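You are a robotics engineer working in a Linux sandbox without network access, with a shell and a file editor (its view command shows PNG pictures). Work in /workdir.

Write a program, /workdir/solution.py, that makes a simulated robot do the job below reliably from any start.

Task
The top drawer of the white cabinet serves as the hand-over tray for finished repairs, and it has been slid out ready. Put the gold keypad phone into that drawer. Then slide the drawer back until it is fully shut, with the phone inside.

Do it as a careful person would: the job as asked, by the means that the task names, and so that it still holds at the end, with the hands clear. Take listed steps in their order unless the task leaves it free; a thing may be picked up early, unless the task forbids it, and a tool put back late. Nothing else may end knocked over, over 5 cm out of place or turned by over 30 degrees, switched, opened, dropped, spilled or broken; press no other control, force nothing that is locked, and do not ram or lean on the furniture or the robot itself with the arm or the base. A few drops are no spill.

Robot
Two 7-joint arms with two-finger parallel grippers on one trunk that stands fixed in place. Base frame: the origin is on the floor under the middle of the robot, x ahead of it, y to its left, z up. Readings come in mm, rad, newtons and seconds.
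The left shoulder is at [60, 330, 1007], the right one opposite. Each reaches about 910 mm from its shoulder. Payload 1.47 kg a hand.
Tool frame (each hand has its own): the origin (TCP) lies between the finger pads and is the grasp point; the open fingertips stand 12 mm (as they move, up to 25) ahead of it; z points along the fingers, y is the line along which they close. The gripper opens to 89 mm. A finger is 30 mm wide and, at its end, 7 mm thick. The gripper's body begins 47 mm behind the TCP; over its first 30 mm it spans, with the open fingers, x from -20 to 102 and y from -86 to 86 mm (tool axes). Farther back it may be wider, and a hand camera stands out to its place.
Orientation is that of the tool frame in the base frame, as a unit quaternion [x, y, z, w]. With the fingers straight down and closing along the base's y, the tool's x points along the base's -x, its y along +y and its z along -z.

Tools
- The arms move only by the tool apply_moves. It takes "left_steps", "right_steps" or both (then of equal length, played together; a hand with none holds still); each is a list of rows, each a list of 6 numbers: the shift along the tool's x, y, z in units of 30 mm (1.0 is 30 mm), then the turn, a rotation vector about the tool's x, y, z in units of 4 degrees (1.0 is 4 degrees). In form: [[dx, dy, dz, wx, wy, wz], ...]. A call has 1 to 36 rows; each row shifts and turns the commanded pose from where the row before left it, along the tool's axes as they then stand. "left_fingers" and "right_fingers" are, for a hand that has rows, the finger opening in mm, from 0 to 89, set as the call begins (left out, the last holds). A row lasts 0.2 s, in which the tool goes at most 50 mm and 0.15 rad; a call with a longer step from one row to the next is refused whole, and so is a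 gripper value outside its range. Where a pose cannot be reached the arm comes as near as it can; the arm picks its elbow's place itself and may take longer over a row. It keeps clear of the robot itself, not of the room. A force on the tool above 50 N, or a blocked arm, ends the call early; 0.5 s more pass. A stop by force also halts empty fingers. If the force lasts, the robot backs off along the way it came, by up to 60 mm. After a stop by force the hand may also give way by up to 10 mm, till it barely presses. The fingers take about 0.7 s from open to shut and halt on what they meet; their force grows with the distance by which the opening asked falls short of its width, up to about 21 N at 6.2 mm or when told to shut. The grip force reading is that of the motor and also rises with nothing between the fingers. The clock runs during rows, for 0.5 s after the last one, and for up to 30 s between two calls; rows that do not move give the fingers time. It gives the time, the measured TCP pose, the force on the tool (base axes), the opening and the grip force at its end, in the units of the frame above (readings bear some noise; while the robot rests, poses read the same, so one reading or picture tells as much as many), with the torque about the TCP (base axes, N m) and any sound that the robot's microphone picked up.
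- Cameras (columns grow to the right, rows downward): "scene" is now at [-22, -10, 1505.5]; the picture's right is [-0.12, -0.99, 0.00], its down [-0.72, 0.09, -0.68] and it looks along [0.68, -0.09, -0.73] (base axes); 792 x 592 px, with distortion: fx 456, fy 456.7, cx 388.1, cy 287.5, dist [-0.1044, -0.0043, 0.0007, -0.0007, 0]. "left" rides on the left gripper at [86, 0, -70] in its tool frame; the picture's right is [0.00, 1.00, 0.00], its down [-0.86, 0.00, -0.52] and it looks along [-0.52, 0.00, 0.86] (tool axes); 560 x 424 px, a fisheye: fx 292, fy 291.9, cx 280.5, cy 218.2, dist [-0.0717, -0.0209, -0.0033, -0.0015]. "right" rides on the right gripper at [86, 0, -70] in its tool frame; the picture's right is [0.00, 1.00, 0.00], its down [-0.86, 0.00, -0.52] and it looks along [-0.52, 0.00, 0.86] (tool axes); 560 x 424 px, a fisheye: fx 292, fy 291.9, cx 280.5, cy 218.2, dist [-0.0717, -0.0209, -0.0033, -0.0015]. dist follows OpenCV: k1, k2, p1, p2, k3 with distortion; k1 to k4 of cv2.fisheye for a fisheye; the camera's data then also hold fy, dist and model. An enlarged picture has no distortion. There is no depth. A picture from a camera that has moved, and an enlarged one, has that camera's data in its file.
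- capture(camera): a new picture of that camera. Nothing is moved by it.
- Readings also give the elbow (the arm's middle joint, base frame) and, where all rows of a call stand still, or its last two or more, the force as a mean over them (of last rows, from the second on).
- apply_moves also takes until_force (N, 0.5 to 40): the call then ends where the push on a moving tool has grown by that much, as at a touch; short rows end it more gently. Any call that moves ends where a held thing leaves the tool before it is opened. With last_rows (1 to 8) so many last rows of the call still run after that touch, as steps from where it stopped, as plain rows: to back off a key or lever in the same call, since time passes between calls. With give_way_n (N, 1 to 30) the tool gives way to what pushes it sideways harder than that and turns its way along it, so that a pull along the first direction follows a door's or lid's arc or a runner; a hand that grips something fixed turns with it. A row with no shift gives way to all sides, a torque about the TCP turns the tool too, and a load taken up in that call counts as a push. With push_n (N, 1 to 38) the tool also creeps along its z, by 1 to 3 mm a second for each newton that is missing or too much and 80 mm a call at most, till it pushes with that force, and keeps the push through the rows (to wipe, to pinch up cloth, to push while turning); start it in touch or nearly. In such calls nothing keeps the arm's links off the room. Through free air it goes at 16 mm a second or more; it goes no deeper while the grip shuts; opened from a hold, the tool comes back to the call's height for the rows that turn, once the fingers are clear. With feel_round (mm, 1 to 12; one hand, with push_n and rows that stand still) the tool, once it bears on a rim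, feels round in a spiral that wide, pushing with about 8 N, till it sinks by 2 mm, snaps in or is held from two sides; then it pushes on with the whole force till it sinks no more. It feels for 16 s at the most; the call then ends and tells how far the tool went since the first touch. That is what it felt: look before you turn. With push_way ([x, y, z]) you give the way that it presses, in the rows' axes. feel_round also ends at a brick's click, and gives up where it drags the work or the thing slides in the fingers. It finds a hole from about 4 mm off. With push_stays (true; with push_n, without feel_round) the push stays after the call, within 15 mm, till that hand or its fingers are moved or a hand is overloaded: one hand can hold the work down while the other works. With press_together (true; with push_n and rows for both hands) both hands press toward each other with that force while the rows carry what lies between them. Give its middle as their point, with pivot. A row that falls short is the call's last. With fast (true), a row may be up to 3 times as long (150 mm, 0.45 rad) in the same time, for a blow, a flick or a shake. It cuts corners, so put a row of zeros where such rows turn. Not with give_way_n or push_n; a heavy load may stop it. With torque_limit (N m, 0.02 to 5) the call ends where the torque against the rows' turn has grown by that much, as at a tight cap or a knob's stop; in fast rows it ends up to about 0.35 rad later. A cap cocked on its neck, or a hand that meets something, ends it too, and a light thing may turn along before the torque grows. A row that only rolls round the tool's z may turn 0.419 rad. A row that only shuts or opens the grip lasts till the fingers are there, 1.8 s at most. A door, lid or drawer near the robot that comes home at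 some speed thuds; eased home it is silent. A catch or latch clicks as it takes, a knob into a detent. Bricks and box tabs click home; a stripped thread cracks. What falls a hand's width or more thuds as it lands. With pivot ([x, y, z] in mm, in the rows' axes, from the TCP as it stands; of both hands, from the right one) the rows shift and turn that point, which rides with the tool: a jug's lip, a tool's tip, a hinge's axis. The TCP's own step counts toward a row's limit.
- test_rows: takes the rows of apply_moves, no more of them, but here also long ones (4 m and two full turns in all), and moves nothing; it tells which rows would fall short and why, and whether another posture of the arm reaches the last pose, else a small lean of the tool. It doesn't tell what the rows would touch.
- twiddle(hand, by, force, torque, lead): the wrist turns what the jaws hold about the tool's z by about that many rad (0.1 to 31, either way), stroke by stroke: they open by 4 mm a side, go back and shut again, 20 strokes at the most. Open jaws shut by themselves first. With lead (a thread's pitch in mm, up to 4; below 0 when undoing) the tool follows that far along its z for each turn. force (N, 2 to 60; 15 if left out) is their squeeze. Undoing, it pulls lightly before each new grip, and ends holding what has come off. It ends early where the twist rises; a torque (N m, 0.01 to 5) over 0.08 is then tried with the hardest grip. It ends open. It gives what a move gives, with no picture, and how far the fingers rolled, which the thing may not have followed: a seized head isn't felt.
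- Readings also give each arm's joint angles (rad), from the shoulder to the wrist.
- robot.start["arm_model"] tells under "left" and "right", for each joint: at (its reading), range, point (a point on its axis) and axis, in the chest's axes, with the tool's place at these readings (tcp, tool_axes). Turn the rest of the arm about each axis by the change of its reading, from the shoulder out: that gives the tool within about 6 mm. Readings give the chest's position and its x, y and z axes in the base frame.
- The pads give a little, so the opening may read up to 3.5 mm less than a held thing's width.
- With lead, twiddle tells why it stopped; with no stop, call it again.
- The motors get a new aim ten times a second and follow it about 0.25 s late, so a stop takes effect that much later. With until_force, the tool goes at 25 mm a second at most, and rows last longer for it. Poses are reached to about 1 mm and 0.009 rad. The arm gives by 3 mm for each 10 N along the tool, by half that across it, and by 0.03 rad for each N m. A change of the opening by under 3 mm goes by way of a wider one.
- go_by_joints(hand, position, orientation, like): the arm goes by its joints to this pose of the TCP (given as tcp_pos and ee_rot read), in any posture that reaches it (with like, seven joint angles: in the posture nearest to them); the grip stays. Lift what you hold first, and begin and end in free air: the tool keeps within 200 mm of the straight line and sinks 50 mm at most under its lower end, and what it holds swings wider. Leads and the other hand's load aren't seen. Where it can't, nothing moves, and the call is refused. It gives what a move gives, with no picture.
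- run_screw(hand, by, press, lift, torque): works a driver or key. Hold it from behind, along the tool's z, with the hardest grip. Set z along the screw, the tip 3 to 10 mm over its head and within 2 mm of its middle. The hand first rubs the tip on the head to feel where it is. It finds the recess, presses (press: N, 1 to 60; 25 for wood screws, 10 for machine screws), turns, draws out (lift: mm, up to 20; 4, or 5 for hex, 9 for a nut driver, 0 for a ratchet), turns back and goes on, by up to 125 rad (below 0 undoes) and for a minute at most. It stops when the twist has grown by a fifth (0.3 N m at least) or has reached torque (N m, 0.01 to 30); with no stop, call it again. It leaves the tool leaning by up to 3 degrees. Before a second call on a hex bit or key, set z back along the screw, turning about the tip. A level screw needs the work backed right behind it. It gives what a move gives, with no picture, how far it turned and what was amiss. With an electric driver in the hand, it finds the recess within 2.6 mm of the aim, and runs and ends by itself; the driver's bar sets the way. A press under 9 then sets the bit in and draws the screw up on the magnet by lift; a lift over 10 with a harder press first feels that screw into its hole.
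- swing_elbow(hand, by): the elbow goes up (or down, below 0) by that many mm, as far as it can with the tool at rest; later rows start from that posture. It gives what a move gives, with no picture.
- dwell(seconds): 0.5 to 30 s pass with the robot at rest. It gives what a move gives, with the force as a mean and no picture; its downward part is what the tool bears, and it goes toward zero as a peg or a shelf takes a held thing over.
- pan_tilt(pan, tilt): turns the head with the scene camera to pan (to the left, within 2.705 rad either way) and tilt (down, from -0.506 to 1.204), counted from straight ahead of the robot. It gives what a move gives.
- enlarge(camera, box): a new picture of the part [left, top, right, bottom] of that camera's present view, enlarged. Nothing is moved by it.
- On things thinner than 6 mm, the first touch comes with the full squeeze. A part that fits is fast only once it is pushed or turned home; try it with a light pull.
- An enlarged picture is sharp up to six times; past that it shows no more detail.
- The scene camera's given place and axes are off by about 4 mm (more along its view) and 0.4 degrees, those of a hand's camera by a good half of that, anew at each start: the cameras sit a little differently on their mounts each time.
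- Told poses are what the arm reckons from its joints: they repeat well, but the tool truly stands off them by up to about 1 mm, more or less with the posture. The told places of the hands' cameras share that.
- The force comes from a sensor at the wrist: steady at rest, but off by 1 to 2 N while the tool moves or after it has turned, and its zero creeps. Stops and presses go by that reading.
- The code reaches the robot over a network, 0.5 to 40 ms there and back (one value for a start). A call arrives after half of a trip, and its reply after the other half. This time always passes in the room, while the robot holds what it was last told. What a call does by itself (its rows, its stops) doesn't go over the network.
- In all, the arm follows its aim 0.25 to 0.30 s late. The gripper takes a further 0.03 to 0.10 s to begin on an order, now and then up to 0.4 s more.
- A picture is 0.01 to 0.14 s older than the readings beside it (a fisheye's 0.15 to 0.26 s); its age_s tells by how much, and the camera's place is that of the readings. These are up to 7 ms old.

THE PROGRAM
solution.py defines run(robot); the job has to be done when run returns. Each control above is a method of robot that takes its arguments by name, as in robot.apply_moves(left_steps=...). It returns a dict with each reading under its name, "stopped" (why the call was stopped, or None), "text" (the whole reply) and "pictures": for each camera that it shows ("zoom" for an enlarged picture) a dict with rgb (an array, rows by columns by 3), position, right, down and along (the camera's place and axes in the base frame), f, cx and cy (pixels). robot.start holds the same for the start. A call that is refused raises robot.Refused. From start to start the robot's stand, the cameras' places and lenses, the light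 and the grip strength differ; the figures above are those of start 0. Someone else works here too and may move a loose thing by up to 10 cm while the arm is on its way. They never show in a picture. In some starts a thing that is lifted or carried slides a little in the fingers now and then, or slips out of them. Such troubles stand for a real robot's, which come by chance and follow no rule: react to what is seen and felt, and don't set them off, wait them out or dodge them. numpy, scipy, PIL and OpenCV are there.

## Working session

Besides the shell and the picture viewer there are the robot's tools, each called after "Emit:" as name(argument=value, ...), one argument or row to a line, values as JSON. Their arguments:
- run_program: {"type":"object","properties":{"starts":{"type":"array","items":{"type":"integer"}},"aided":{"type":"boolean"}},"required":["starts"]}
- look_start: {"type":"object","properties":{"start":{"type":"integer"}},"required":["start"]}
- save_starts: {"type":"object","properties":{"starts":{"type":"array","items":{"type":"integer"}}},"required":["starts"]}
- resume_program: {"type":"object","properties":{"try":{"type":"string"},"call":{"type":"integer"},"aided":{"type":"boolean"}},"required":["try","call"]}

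Start 0 reads:
t: 0.0
left_tcp_pos: [407.4, 218.4, 1087.5]
left_ee_rot: [0.0, 1.0, 0.0, 0.001]
left_wrist_force: [0.0, 0.0, 0.0]
left_wrist_torque: [0.0, 0.0, 0.0]
left_finger_gap: 88.7
left_gripper_force: 0.0
left_joint angles: [1.478, -0.663, -0.817, 2.046, -0.466, 1.585, -2.368]
left_elbow: [83.9, 484.9, 1259.9]
right_tcp_pos: [377.3, -105.4, 1077.7]
right_ee_rot: [0.0, 1.0, 0.0, 0.0]
right_wrist_force: [0.0, 0.0, 0.0]
right_wrist_torque: [0.0, 0.0, 0.0]
right_finger_gap: 88.7
right_gripper_force: 0.0
right_joint angles: [0.824, -0.311, -0.175, 2.035, -0.054, 1.412, -2.475]
right_elbow: [39.0, -365.9, 1302.2]
chest position: [-0.1, -0.0, 1007.1]
chest axes: [[1.0, -0.0002, 0.0], [0.0002, 1.0, 0.0], [0.0, 0.0, 1.0]]
head pan, tilt: [-0.124, 0.817]
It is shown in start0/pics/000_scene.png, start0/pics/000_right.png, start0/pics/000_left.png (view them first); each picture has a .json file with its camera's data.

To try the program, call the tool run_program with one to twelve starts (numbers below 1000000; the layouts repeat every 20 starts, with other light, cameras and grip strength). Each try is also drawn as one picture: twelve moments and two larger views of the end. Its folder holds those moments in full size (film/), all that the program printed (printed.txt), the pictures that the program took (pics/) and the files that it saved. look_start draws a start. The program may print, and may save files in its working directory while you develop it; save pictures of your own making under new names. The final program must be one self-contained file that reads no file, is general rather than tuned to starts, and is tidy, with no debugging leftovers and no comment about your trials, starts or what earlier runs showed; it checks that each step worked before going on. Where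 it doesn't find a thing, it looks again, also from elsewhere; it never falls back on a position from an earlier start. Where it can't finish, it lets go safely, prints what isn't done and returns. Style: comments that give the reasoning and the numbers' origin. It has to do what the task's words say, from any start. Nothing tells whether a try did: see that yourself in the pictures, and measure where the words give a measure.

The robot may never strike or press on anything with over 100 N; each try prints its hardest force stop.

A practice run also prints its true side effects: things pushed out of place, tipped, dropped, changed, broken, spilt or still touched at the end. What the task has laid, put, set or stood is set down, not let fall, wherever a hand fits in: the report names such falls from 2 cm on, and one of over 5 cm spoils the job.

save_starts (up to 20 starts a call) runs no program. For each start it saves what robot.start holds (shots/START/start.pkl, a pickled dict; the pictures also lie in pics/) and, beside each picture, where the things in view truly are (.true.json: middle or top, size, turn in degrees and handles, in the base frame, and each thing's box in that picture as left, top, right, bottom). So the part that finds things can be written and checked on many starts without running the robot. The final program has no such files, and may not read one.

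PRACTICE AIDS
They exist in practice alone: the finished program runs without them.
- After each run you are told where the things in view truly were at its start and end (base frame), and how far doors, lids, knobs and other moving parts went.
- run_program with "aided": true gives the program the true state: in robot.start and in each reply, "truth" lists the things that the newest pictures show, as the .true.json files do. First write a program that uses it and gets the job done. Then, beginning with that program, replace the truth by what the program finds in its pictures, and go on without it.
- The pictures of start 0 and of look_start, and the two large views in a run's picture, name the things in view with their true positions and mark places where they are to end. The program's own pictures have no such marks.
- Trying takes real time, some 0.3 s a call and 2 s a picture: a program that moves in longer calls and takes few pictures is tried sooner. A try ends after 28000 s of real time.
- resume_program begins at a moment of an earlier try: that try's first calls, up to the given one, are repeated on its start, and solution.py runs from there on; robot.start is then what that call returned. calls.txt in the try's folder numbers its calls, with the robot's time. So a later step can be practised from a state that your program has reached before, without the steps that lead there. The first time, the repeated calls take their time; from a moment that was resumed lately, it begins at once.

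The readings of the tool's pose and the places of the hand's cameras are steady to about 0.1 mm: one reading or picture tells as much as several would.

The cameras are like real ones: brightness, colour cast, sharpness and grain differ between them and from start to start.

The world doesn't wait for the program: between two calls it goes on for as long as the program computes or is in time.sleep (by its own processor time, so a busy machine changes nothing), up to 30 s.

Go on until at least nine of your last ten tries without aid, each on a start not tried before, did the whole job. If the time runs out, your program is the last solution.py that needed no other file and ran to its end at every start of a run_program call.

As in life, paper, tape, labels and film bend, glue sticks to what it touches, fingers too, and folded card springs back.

```bash
cd /workdir; ls -laR . | head -50; cat start0/pics/*.json; nproc; free -g; python3 -c "import cv2, scipy, numpy; print(cv2.__version__, scipy.__version__, numpy.__version__)"; pip list 2>/dev/null
```

```text
.:
total 16
drwxr-xr-x  4 agent agent 4096 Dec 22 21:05 .
drwxr-xr-x 22 root  root  4096 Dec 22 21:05 ..
drwxr-xr-x  2 agent agent 4096 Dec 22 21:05 pics
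drwxr-xr-x  3 agent agent 4096 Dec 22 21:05 start0

./pics:
total 8
drwxr-xr-x 2 agent agent 4096 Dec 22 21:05 .
drwxr-xr-x 4 agent agent 4096 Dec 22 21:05 ..

./start0:
total 12
drwxr-xr-x 3 agent agent 4096 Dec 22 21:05 .
drwxr-xr-x 4 agent agent 4096 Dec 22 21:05 ..
drwxr-xr-x 2 agent agent 4096 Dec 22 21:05 pics

./start0/pics:
total 1360
drwxr-xr-x 2 agent agent   4096 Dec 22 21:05 .
drwxr-xr-x 3 agent agent   4096 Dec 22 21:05 ..
-rw-r--r-- 1 agent agent    268 Jan  1  1970 000_left.json
-rw-r--r-- 1 agent agent 363944 Jan  1  1970 000_left.png
-rw-r--r-- 1 agent agent    269 Jan  1  1970 000_right.json
-rw-r--r-- 1 agent agent 319326 Jan  1  1970 000_right.png
-rw-r--r-- 1 agent agent    276 Jan  1  1970 000_scene.json
-rw-r--r-- 1 agent agent 687155 Jan  1  1970 000_scene.png
{"position": [322.0, 219.1, 1157.0], "right": [0.0003, 1.0, 0.0002], "down": [0.8548, -0.0004, 0.519], "along": [0.519, -0.0, -0.8548], "f": 292.0, "cx": 280.5, "cy": 218.2, "fy": 291.9, "dist": [-0.0717, -0.0209, -0.0033, -0.0015], "model": "fisheye", "age_s": 0.201}{"position": [292.0, -106.1, 1148.9], "right": [0.0007, 1.0, 0.0004], "down": [0.8555, -0.0007, 0.5178], "along": [0.5179, 0.0, -0.8555], "f": 292.0, "cx": 280.5, "cy": 218.2, "fy": 291.9, "dist": [-0.0717, -0.0209, -0.0033, -0.0015], "model": "fisheye", "age_s": 0.23}{"position": [-22.0, -10.0, 1505.5], "right": [-0.1244, -0.9922, 0.0], "down": [-0.7238, 0.0907, -0.684], "along": [0.6787, -0.0851, -0.7294], "f": 456.0, "cx": 388.1, "cy": 287.5, "fy": 456.7, "dist": [-0.1044, -0.0043, 0.0007, -0.0007, 0], "model": "radial", "age_s": 0.046}2
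               total        used        free      shared  buff/cache   available
Mem:               3           0           3           0           0           3
Swap:              0           0           0
4.12.0 1.16.1 2.3.5
```

View /workdir/start0/pics/000_scene.png

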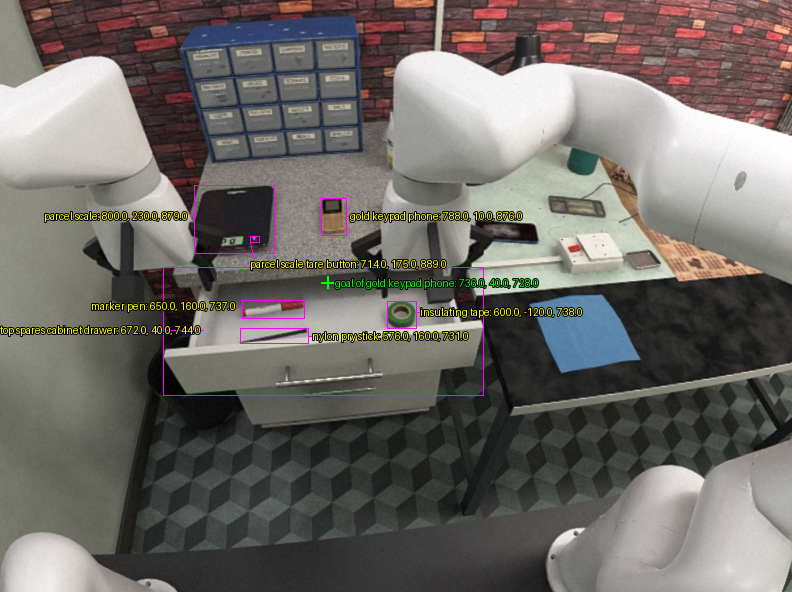

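View /workdir/start0/pics/000_right.png

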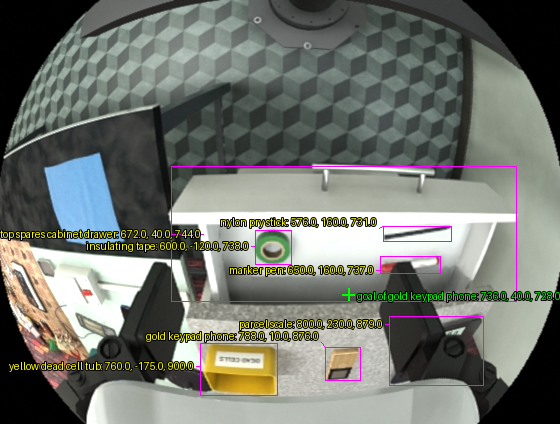

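View /workdir/start0/pics/000_left.png

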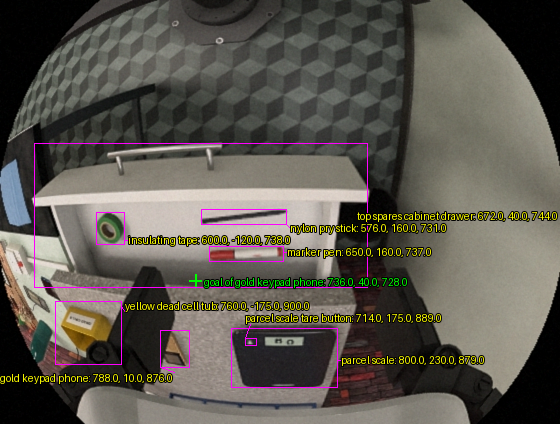

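Emit:
save_starts(
  starts=[0,1,2,3,4,5,6,7,8,9,10,11,12,13,14,15,16,17,18,19],
)

```text
shots/0: start.pkl, pics/000_scene.true.json, pics/000_right.true.json, pics/000_left.true.json
shots/1: start.pkl, pics/000_scene.true.json, pics/000_right.true.json, pics/000_left.true.json
shots/2: start.pkl, pics/000_scene.true.json, pics/000_right.true.json, pics/000_left.true.json
shots/3: start.pkl, pics/000_scene.true.json, pics/000_right.true.json, pics/000_left.true.json
shots/4: start.pkl, pics/000_scene.true.json, pics/000_right.true.json, pics/000_left.true.json
shots/5: start.pkl, pics/000_scene.true.json, pics/000_right.true.json, pics/000_left.true.json
shots/6: start.pkl, pics/000_scene.true.json, pics/000_right.true.json, pics/000_left.true.json
shots/7: start.pkl, pics/000_scene.true.json, pics/000_right.true.json, pics/000_left.true.json
shots/8: start.pkl, pics/000_scene.true.json, pics/000_right.true.json, pics/000_left.true.json
shots/9: start.pkl, pics/000_scene.true.json, pics/000_right.true.json, pics/000_left.true.json
shots/10: start.pkl, pics/000_scene.true.json, pics/000_right.true.json, pics/000_left.true.json
shots/11: start.pkl, pics/000_scene.true.json, pics/000_right.true.json, pics/000_left.true.json
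shots/12: start.pkl, pics/000_scene.true.json, pics/000_right.true.json, pics/000_left.true.json
shots/13: start.pkl, pics/000_scene.true.json, pics/000_right.true.json, pics/000_left.true.json
shots/14: start.pkl, pics/000_scene.true.json, pics/000_right.true.json, pics/000_left.true.json
shots/15: start.pkl, pics/000_scene.true.json, pics/000_right.true.json, pics/000_left.true.json
shots/16: start.pkl, pics/000_scene.true.json, pics/000_right.true.json, pics/000_left.true.json
shots/17: start.pkl, pics/000_scene.true.json, pics/000_right.true.json, pics/000_left.true.json
shots/18: start.pkl, pics/000_scene.true.json, pics/000_right.true.json, pics/000_left.true.json
shots/19: start.pkl, pics/000_scene.true.json, pics/000_right.true.json, pics/000_left.true.json
```

```bash
cd /workdir; ls shots/0/pics; cat shots/0/pics/000_scene.true.json; echo; cat shots/0/pics/000_right.true.json; python3 -c "
import pickle
d=pickle.load(open('shots/0/start.pkl','rb'))
for k,v in d.items():
    if k=='pictures':
        for c,p in v.items():
            print(c,{a:(b if a!='rgb' else b.shape) for a,b in p.items()})
    else: print(k,repr(v))
"
```

```text
000_left.json
000_left.png
000_left.true.json
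000_right.json
000_right.png
000_right.true.json
000_scene.json
000_scene.png
000_scene.true.json
{"time_s": 0.0, "things": [{"name": "gold keypad phone", "centre": [788.0, 10.0, 876.0], "size": [48.0, 12.0, 113.0], "yaw": -90.0, "tilt": 90, "foot_top_z": [870.0, 882.0], "box": [321, 198, 346, 235]}, {"name": "top spares cabinet drawer inside", "top": [736.0, 40.0, 728.0], "size": [511.0, 456.0], "yaw": -90.0}, {"name": "top spares cabinet drawer", "centre": [672.0, 40.0, 744.0], "handles": [[440.0, 40.0, 761.0]], "moves": "slides", "axis": [-1.0, 0.0, 0.0], "now": 200.0, "shut_open": [0.0, 445.0], "box": [163, 267, 483, 395]}, {"name": "parcel scale tare button", "centre": [714.0, 175.0, 889.0], "handles": [[714.0, 175.0, 891.0]], "moves": "slides", "axis": [0.0, 0.0, -1.0], "now": -0.0, "shut_open": [0.0, 2.0], "box": [250, 236, 259, 242]}, {"name": "nylon pry stick", "centre": [576.0, 160.0, 731.0], "size": [150.0, 7.0, 5.0], "yaw": -82.0, "tilt": 0, "foot_top_z": [728.0, 733.0], "box": [240, 328, 308, 343]}, {"name": "insulating tape", "centre": [600.0, -120.0, 738.0], "size": [62.0, 62.0, 19.0], "yaw": -90.0, "tilt": 0, "foot_top_z": [728.0, 747.0], "box": [387, 301, 416, 328]}, {"name": "marker pen", "centre": [650.0, 160.0, 737.0], "size": [135.0, 20.0, 18.0], "yaw": -85.0, "tilt": 0, "foot_top_z": [728.0, 746.0], "box": [242, 300, 304, 318]}, {"name": "yellow dead cell tub", "centre": [760.0, -175.0, 900.0], "size": [120.0, 90.0, 60.0], "yaw": -90.0, "tilt": 0, "foot_top_z": [870.0, 930.0]}, {"name": "parcel scale", "centre": [800.0, 230.0, 879.0], "size": [170.0, 220.0, 18.0], "yaw": -90.0, "tilt": 0, "foot_top_z": [870.0, 888.0], "box": [194, 185, 274, 253]}]}
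{"time_s": 0.0, "things": [{"name": "gold keypad phone", "centre": [788.0, 10.0, 876.0], "size": [48.0, 12.0, 113.0], "yaw": -90.0, "tilt": 90, "foot_top_z": [870.0, 882.0], "box": [325, 347, 360, 380]}, {"name": "top spares cabinet drawer inside", "top": [736.0, 40.0, 728.0], "size": [511.0, 456.0], "yaw": -90.0}, {"name": "top spares cabinet drawer", "centre": [672.0, 40.0, 744.0], "handles": [[440.0, 40.0, 761.0]], "moves": "slides", "axis": [-1.0, 0.0, 0.0], "now": 200.0, "shut_open": [0.0, 445.0], "box": [171, 166, 516, 301]}, {"name": "parcel scale tare button", "centre": [714.0, 175.0, 889.0], "handles": [[714.0, 175.0, 891.0]], "moves": "slides", "axis": [0.0, 0.0, -1.0], "now": -0.0, "shut_open": [0.0, 2.0]}, {"name": "nylon pry stick", "centre": [576.0, 160.0, 731.0], "size": [150.0, 7.0, 5.0], "yaw": -82.0, "tilt": 0, "foot_top_z": [728.0, 733.0], "box": [383, 226, 451, 241]}, {"name": "insulating tape", "centre": [600.0, -120.0, 738.0], "size": [62.0, 62.0, 19.0], "yaw": -90.0, "tilt": 0, "foot_top_z": [728.0, 747.0], "box": [255, 230, 291, 264]}, {"name": "marker pen", "centre": [650.0, 160.0, 737.0], "size": [135.0, 20.0, 18.0], "yaw": -85.0, "tilt": 0, "foot_top_z": [728.0, 746.0], "box": [380, 256, 440, 273]}, {"name": "yellow dead cell tub", "centre": [760.0, -175.0, 900.0], "size": [120.0, 90.0, 60.0], "yaw": -90.0, "tilt": 0, "foot_top_z": [870.0, 930.0], "box": [200, 343, 277, 395]}, {"name": "parcel scale", "centre": [800.0, 230.0, 879.0], "size": [170.0, 220.0, 18.0], "yaw": -90.0, "tilt": 0, "foot_top_z": [870.0, 888.0], "box": [389, 316, 483, 385]}]}stopped None
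text 't: 0.0\nleft_tcp_pos: [407.4, 218.4, 1087.5]\nleft_ee_rot: [0.0, 1.0, 0.0, 0.001]\nleft_wrist_force: [0.0, 0.0, 0.0]\nleft_wrist_torque: [0.0, 0.0, 0.0]\nleft_finger_gap: 88.7\nleft_gripper_force: 0.0\nleft_joint angles: [1.478, -0.663, -0.817, 2.046, -0.466, 1.585, -2.368]\nleft_elbow: [83.9, 484.9, 1259.9]\nright_tcp_pos: [377.3, -105.4, 1077.7]\nright_ee_rot: [0.0, 1.0, 0.0, 0.0]\nright_wrist_force: [0.0, 0.0, 0.0]\nright_wrist_torque: [0.0, 0.0, 0.0]\nright_finger_gap: 88.7\nright_gripper_force: 0.0\nright_joint angles: [0.824, -0.311, -0.175, 2.035, -0.054, 1.412, -2.475]\nright_elbow: [39.0, -365.9, 1302.2]\nchest position: [-0.1, -0.0, 1007.1]\nchest axes: [[1.0, -0.0002, 0.0], [0.0002, 1.0, 0.0], [0.0, 0.0, 1.0]]\nhead pan, tilt: [-0.124, 0.817]'
t 0.0
left_tcp_pos [407.4, 218.4, 1087.5]
left_ee_rot [0.0, 1.0, 0.0, 0.001]
left_wrist_force [0.0, 0.0, 0.0]
left_wrist_torque [0.0, 0.0, 0.0]
left_finger_gap 88.7
left_gripper_force 0.0
left_joint angles [1.478, -0.663, -0.817, 2.046, -0.466, 1.585, -2.368]
left_elbow [83.9, 484.9, 1259.9]
right_tcp_pos [377.3, -105.4, 1077.7]
right_ee_rot [0.0, 1.0, 0.0, 0.0]
right_wrist_force [0.0, 0.0, 0.0]
right_wrist_torque [0.0, 0.0, 0.0]
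right_finger_gap 88.7
right_gripper_force 0.0
right_joint angles [0.824, -0.311, -0.175, 2.035, -0.054, 1.412, -2.475]
right_elbow [39.0, -365.9, 1302.2]
chest position [-0.1, -0.0, 1007.1]
chest axes [[1.0, -0.0002, 0.0], [0.0002, 1.0, 0.0], [0.0, 0.0, 1.0]]
head pan, tilt [-0.124, 0.817]
scene {'position': array([ -22. ,  -10. , 1505.5]), 'right': array([-0.1244, -0.9922,  0.    ]), 'down': array([-0.7238,  0.0907, -0.684 ]), 'along': array([ 0.6787, -0.0851, -0.7294]), 'f': 456.0, 'cx': 388.1, 'cy': 287.5, 'fy': 456.7, 'dist': array([-0.1044, -0.0043,  0.0007, -0.0007,  0.    ]), 'model': 'radial', 'age_s': 0.046, 'rgb': (592, 792, 3)}
right {'position': array([ 292. , -106.1, 1148.9]), 'right': array([7.e-04, 1.e+00, 4.e-04]), 'down': array([ 8.555e-01, -7.000e-04,  5.178e-01]), 'along': array([ 0.5179,  0.    , -0.8555]), 'f': 292.0, 'cx': 280.5, 'cy': 218.2, 'fy': 291.9, 'dist': array([-0.0717, -0.0209, -0.0033, -0.0015]), 'model': 'fisheye', 'age_s': 0.23, 'rgb': (424, 560, 3)}
left {'position': array([ 322. ,  219.1, 1157. ]), 'right': array([3.e-04, 1.e+00, 2.e-04]), 'down': array([ 8.548e-01, -4.000e-04,  5.190e-01]), 'along': array([ 0.519 , -0.    , -0.8548]), 'f': 292.0, 'cx': 280.5, 'cy': 218.2, 'fy': 291.9, 'dist': array([-0.0717, -0.0209, -0.0033, -0.0015]), 'model': 'fisheye', 'age_s': 0.201, 'rgb': (424, 560, 3)}
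arm_model {'left': {'at': [1.47794, -0.66288, -0.81664, 2.0457, -0.46618, 1.58458, -2.36928], 'range': [[-3.05433, 3.05433], [-2.02458, 2.05949], [-3.05433, 3.05433], [-0.05236, 3.15905], [-3.05433, 3.05433], [-1.65806, 3.10669], [-3.05433, 3.05433]], 'point': [[60.0, 330.0, 0.0], [60.0, 330.0, 0.0], [43.3, 509.5, 231.0], [84.0, 484.9, 253.1], [352.8, 271.4, 327.2], [352.8, 271.4, 327.2], [407.3, 218.3, 230.3]], 'axis': [[0.0, 0.0, -1.0], [0.9957, 0.0927, 0.0], [0.057, -0.6127, -0.7882], [0.6286, 0.6354, -0.4485], [-0.7159, 0.6981, -0.0143], [0.6981, 0.716, 0.0011], [-0.0012, -0.0004, 1.0]], 'slides': [False, False, False, False, False, False, False], 'tcp': [407.5, 218.4, 80.5], 'tool_axes': [[-1.0, 0.0004, -0.0012], [0.0004, 1.0, 0.0004], [0.0012, 0.0004, -1.0]]}, 'right': {'at': [0.82327, -0.31049, -0.17401, 2.03488, -0.05341, 1.41267, -2.47505], 'range': [[-3.05433, 3.05433], [-2.02458, 2.05949], [-3.05433, 3.05433], [-0.05236, 3.15905], [-3.05433, 3.05433], [-1.65806, 3.10669], [-3.05433, 3.05433]], 'point': [[60.0, -330.0, 0.0], [60.0, -330.0, 0.0], [-0.8, -395.6, 279.0], [39.3, -365.7, 294.8], [317.4, -152.5, 317.4], [317.4, -152.5, 317.4], [377.2, -105.5, 220.4]], 'axis': [[0.0, 0.0, 1.0], [-0.7334, 0.6798, 0.0], [-0.2076, -0.224, 0.9522], [-0.6103, 0.7904, 0.0529], [0.7766, 0.6101, -0.1571], [-0.6178, 0.7864, 0.0001], [0.0003, 0.0003, -1.0]], 'slides': [False, False, False, False, False, False, False], 'tcp': [377.2, -105.5, 70.6], 'tool_axes': [[-1.0, 0.0006, -0.0003], [0.0006, 1.0, 0.0003], [0.0003, 0.0003, -1.0]]}}
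```

```bash
cd /workdir; mkdir -p my; python3 -c "
import pickle,cv2,numpy as np
for g in range(5):
    ims=[]
    for s in range(g*4,g*4+4):
        d=pickle.load(open(f'shots/{s}/start.pkl','rb'))
        im=np.ascontiguousarray(d['pictures']['scene']['rgb'][:,:,::-1]).copy()
        cv2.putText(im,str(s),(10,40),0,1.2,(0,255,255),2)
        ims.append(im)
    cv2.imwrite(f'my/sc{g}.png',np.vstack([np.hstack(ims[:2]),np.hstack(ims[2:])]))
"
```

```text
(no output)
```

View /workdir/my/sc0.png

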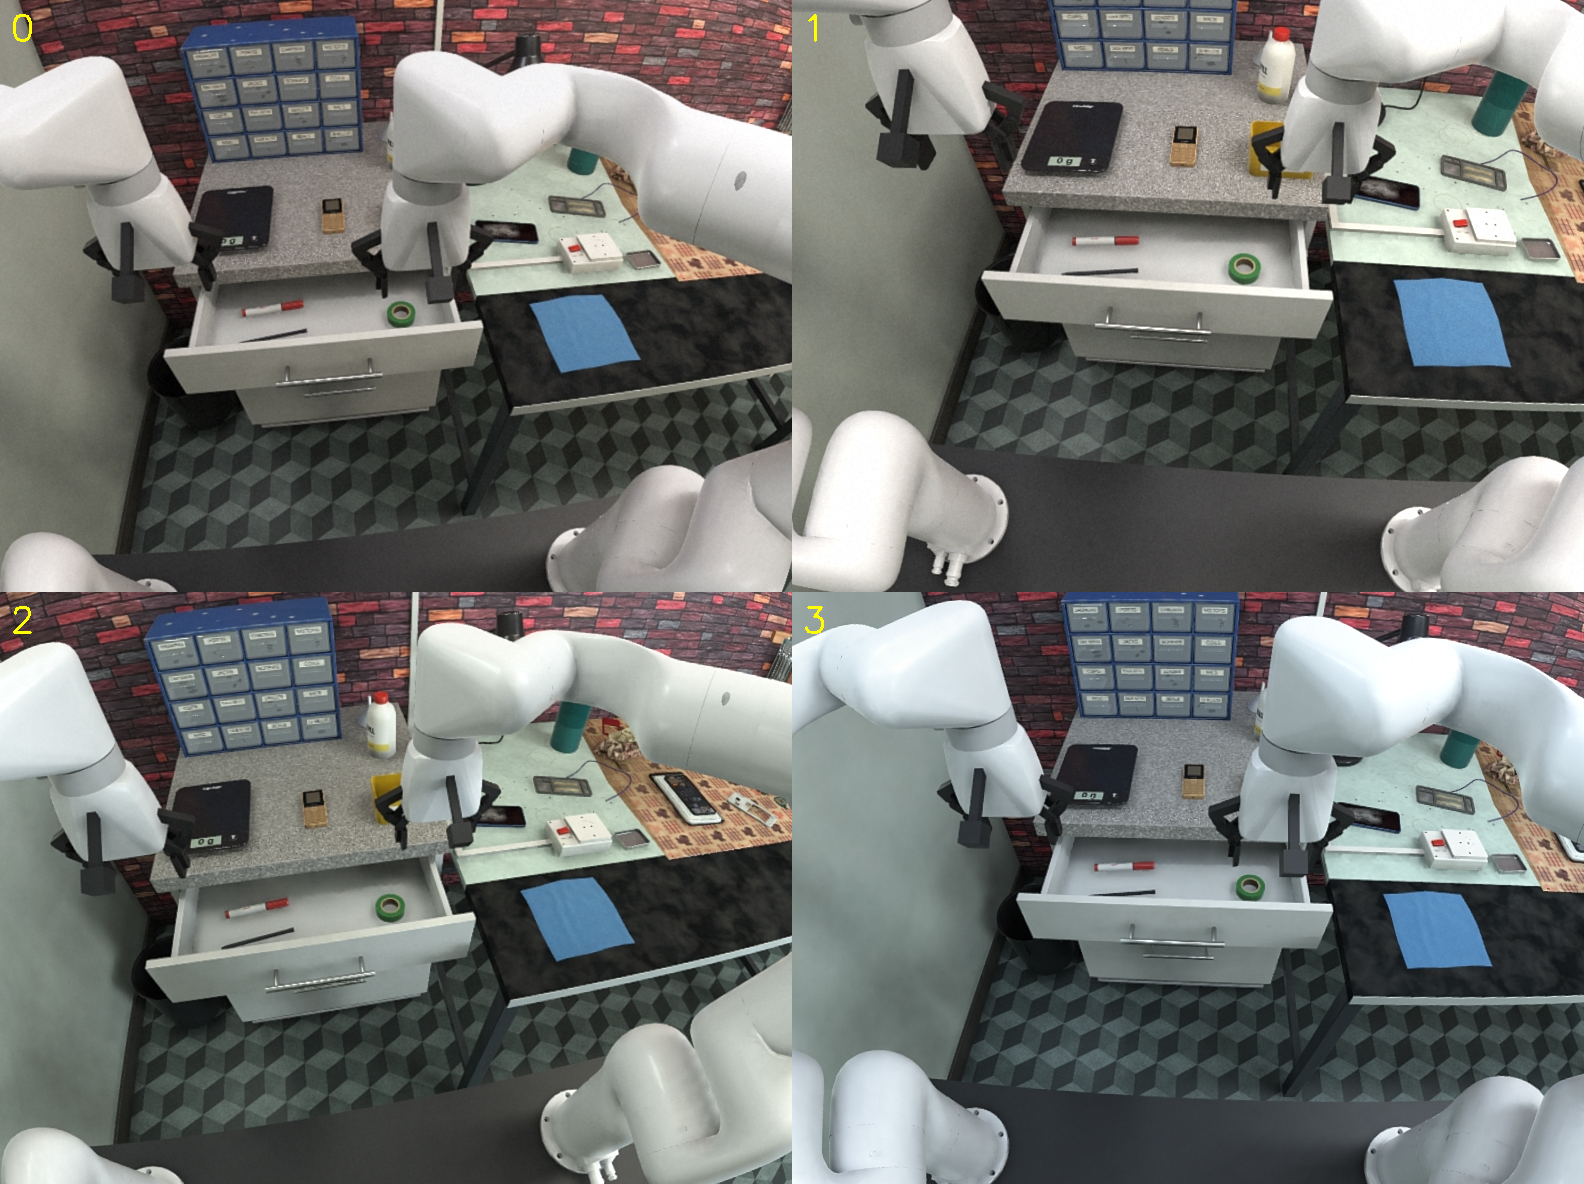

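View /workdir/my/sc1.png

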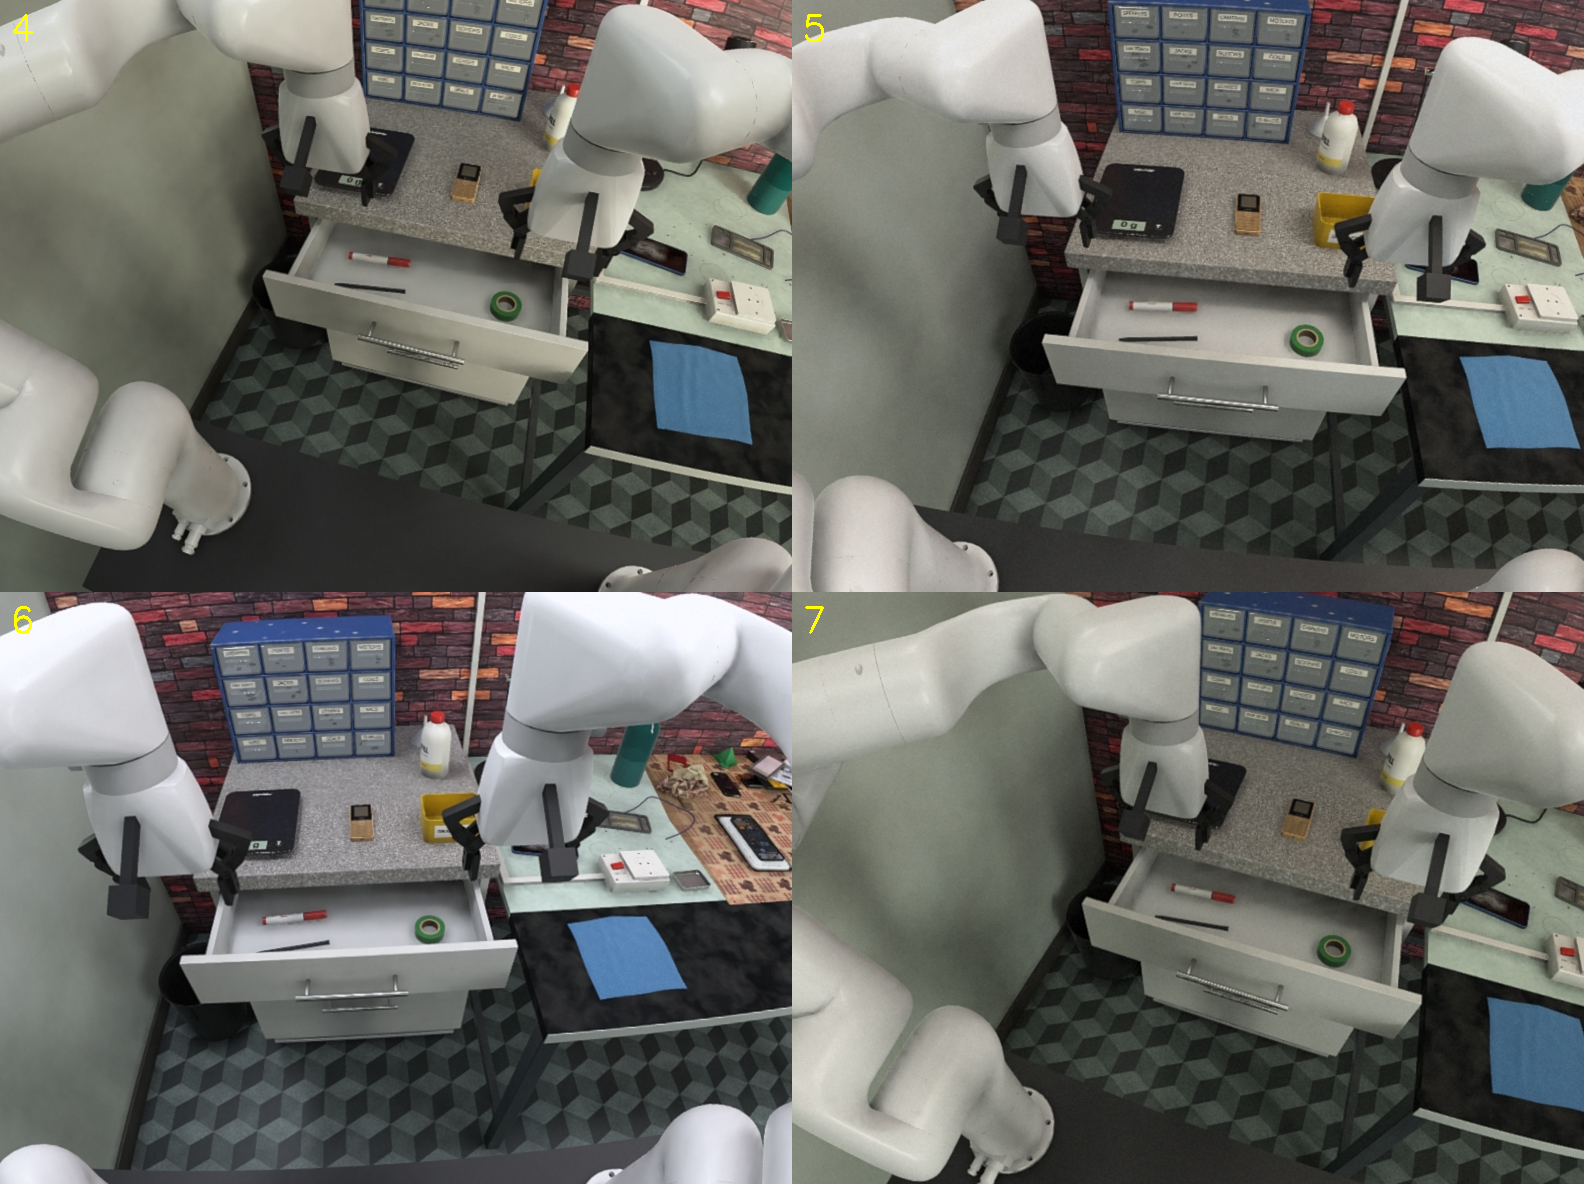

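View /workdir/my/sc2.png

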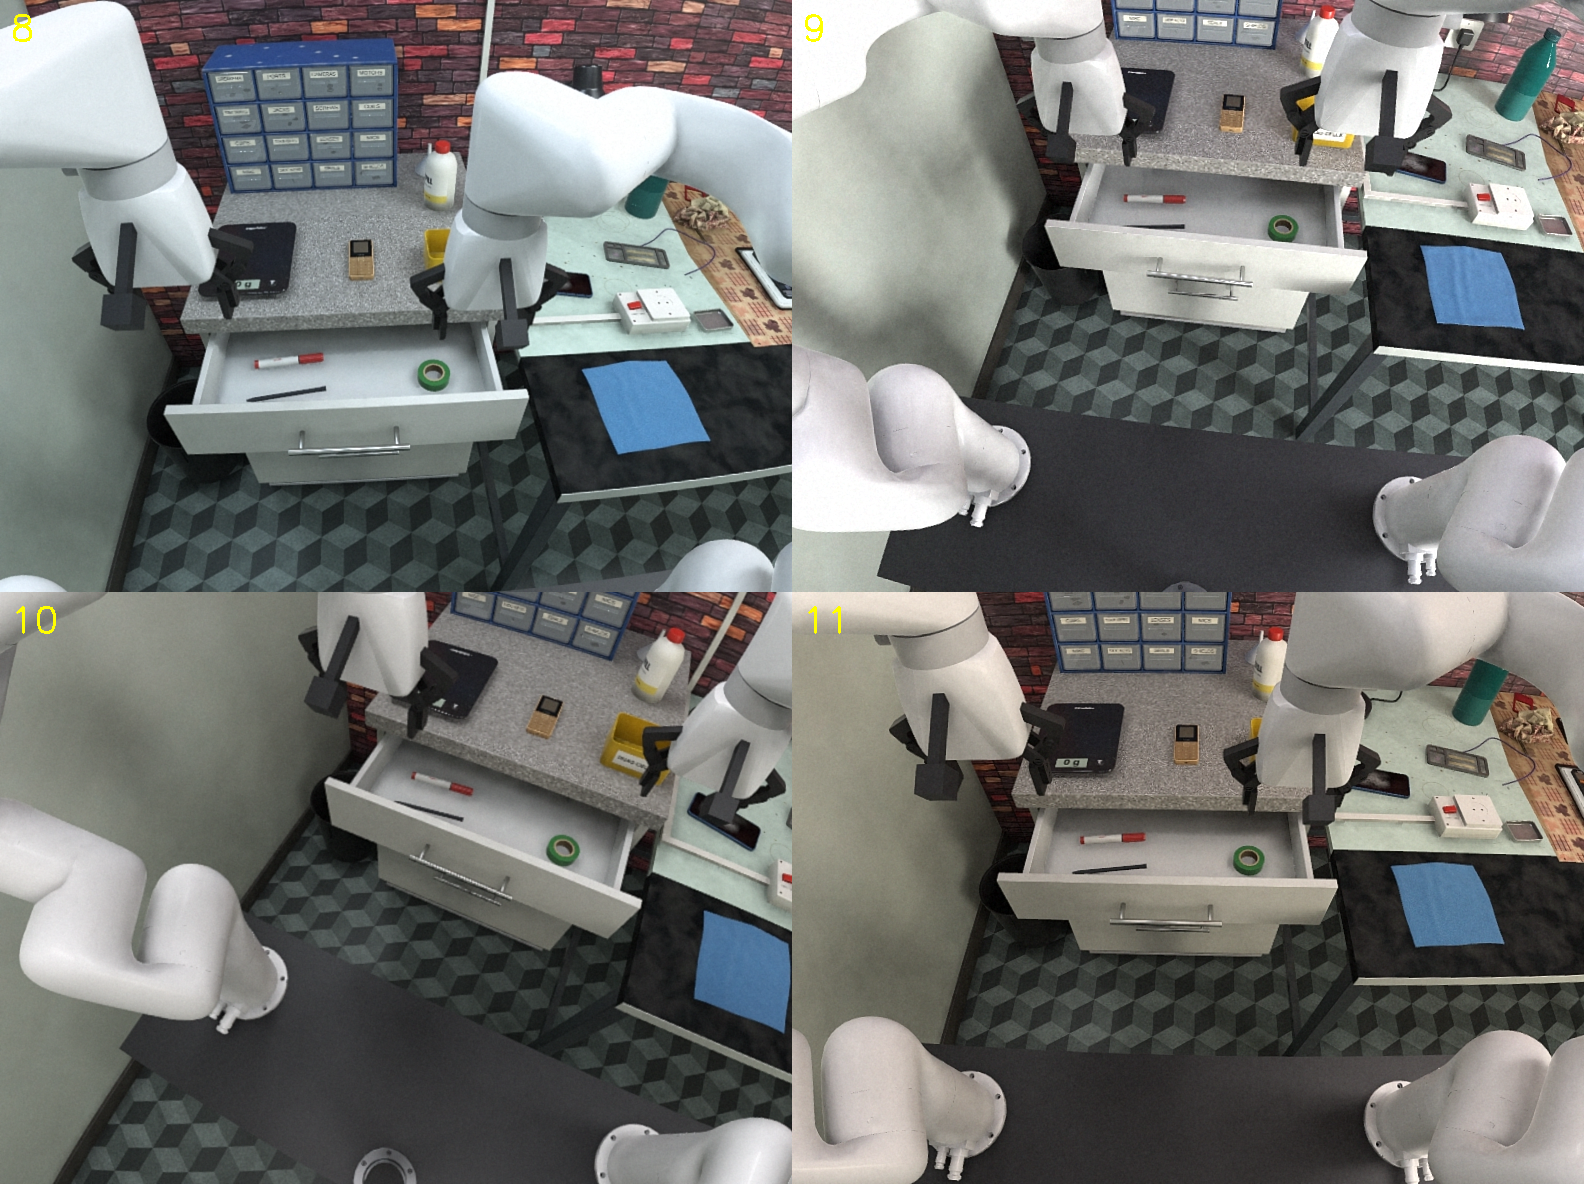

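View /workdir/my/sc3.png

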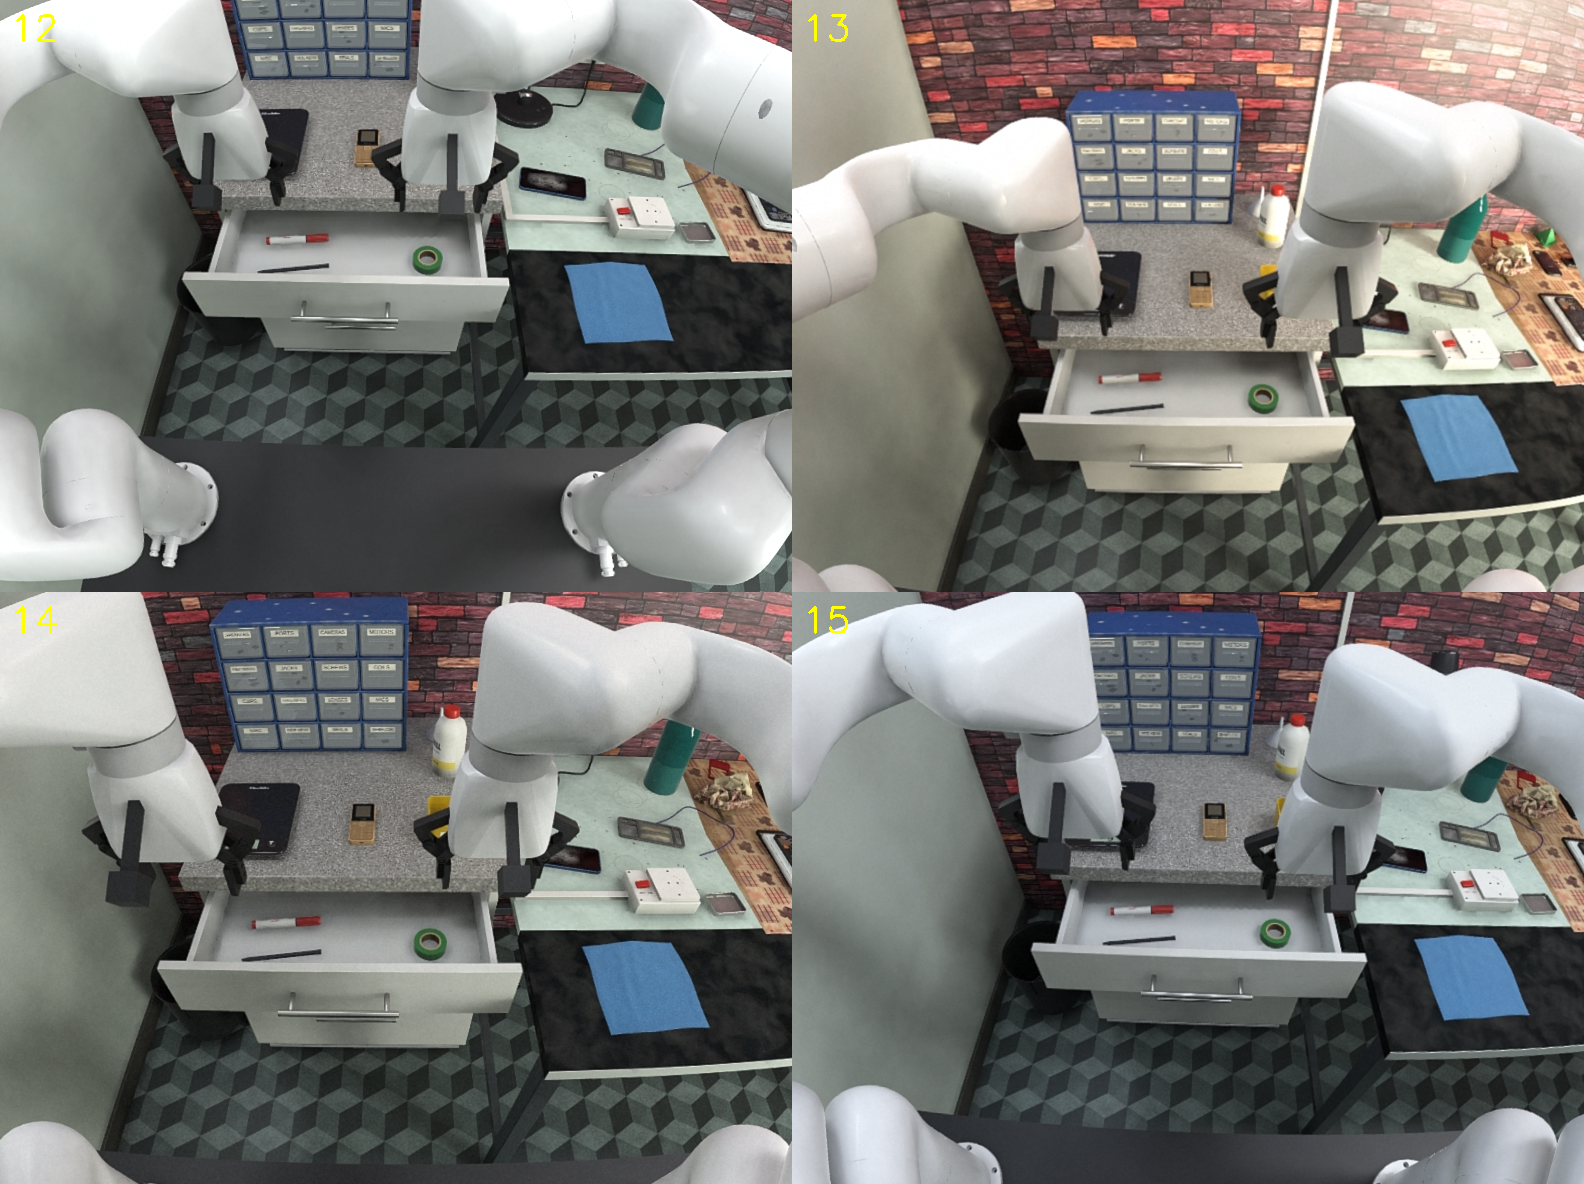

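View /workdir/my/sc4.png

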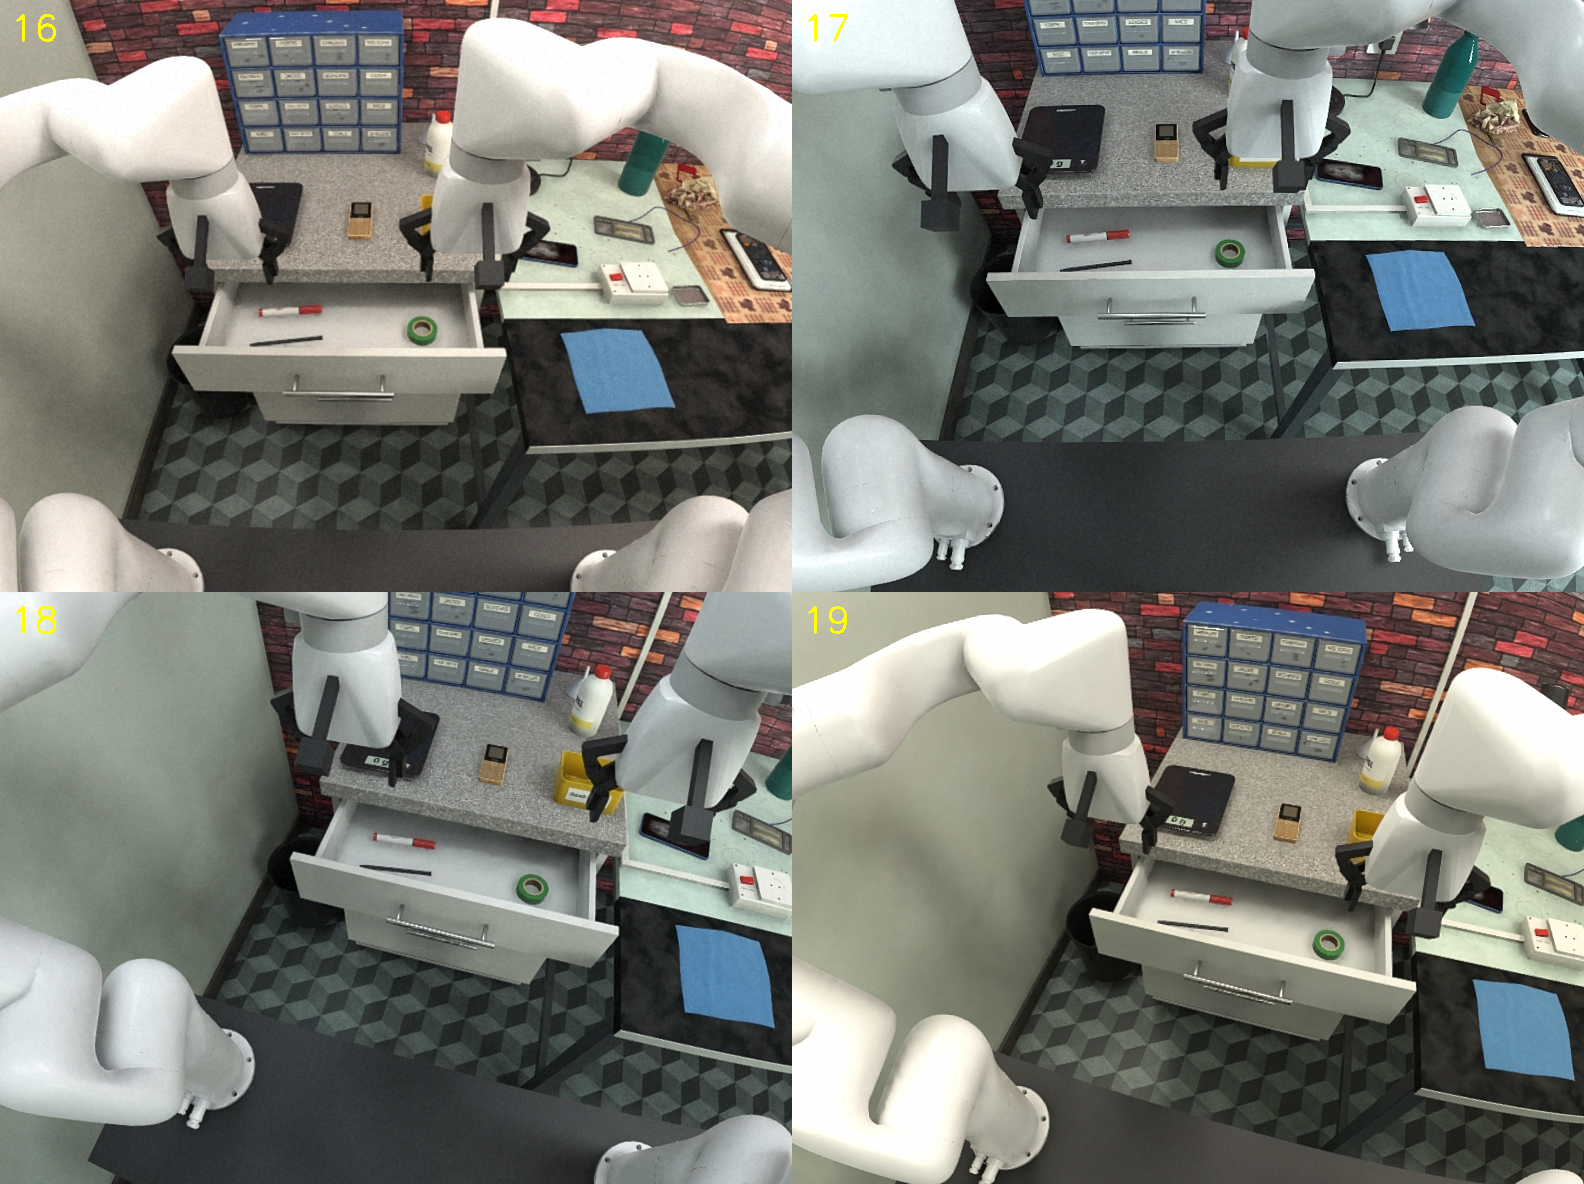

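```bash
cd /workdir; python3 -c "
import json,pickle
for s in range(20):
    d=pickle.load(open(f'shots/{s}/start.pkl','rb'))
    t=json.load(open(f'shots/{s}/pics/000_scene.true.json'))['things']
    print('==',s,d['left_tcp_pos'],d['right_tcp_pos'],d['head pan, tilt'],d['chest position'])
    o=''
    for x in t:
        if 'tare' in x['name']: continue
        if 'inside' in x['name']: o+=f\" IN{x['top']}{x['size']}y{x['yaw']}\"
        elif 'drawer' in x['name']: o+=f\" DR h{x['handles']} ax{x['axis']} now{x['now']}\"
        else: o+=f\" {x['name'].split()[-1] if 'phone' not in x['name'] else x['name']}{x['centre']}y{x['yaw']}\"
    print(o.replace('.0','').replace(', ',','))
"
```

```text
== 0 [407.4, 218.4, 1087.5] [377.3, -105.4, 1077.7] [-0.124, 0.817] [-0.1, -0.0, 1007.1]
 gold keypad phone[788,10,876]y-90 IN[736,40,728][511,456]y-90 DR h[[440,40,761]] ax[-1,0,0] now200 stick[576,160,731]y-82 tape[600,-120,738]y-90 pen[650,160,737]y-85 tub[760,-175,900]y-90 scale[800,230,879]y-90
== 1 [370.8, 277.6, 1148.6] [445.1, -127.5, 1054.6] [0.075, 0.955] [0.1, 0.1, 1007.0]Traceback (most recent call last):
  File "<string>", line 12, in <module>
    else: o+=f" {x['name'].split()[-1] if 'phone' not in x['name'] else x['name']}{x['centre']}y{x['yaw']}"
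                                                                                                 ~^^^^^^^
KeyError: 'yaw'
```

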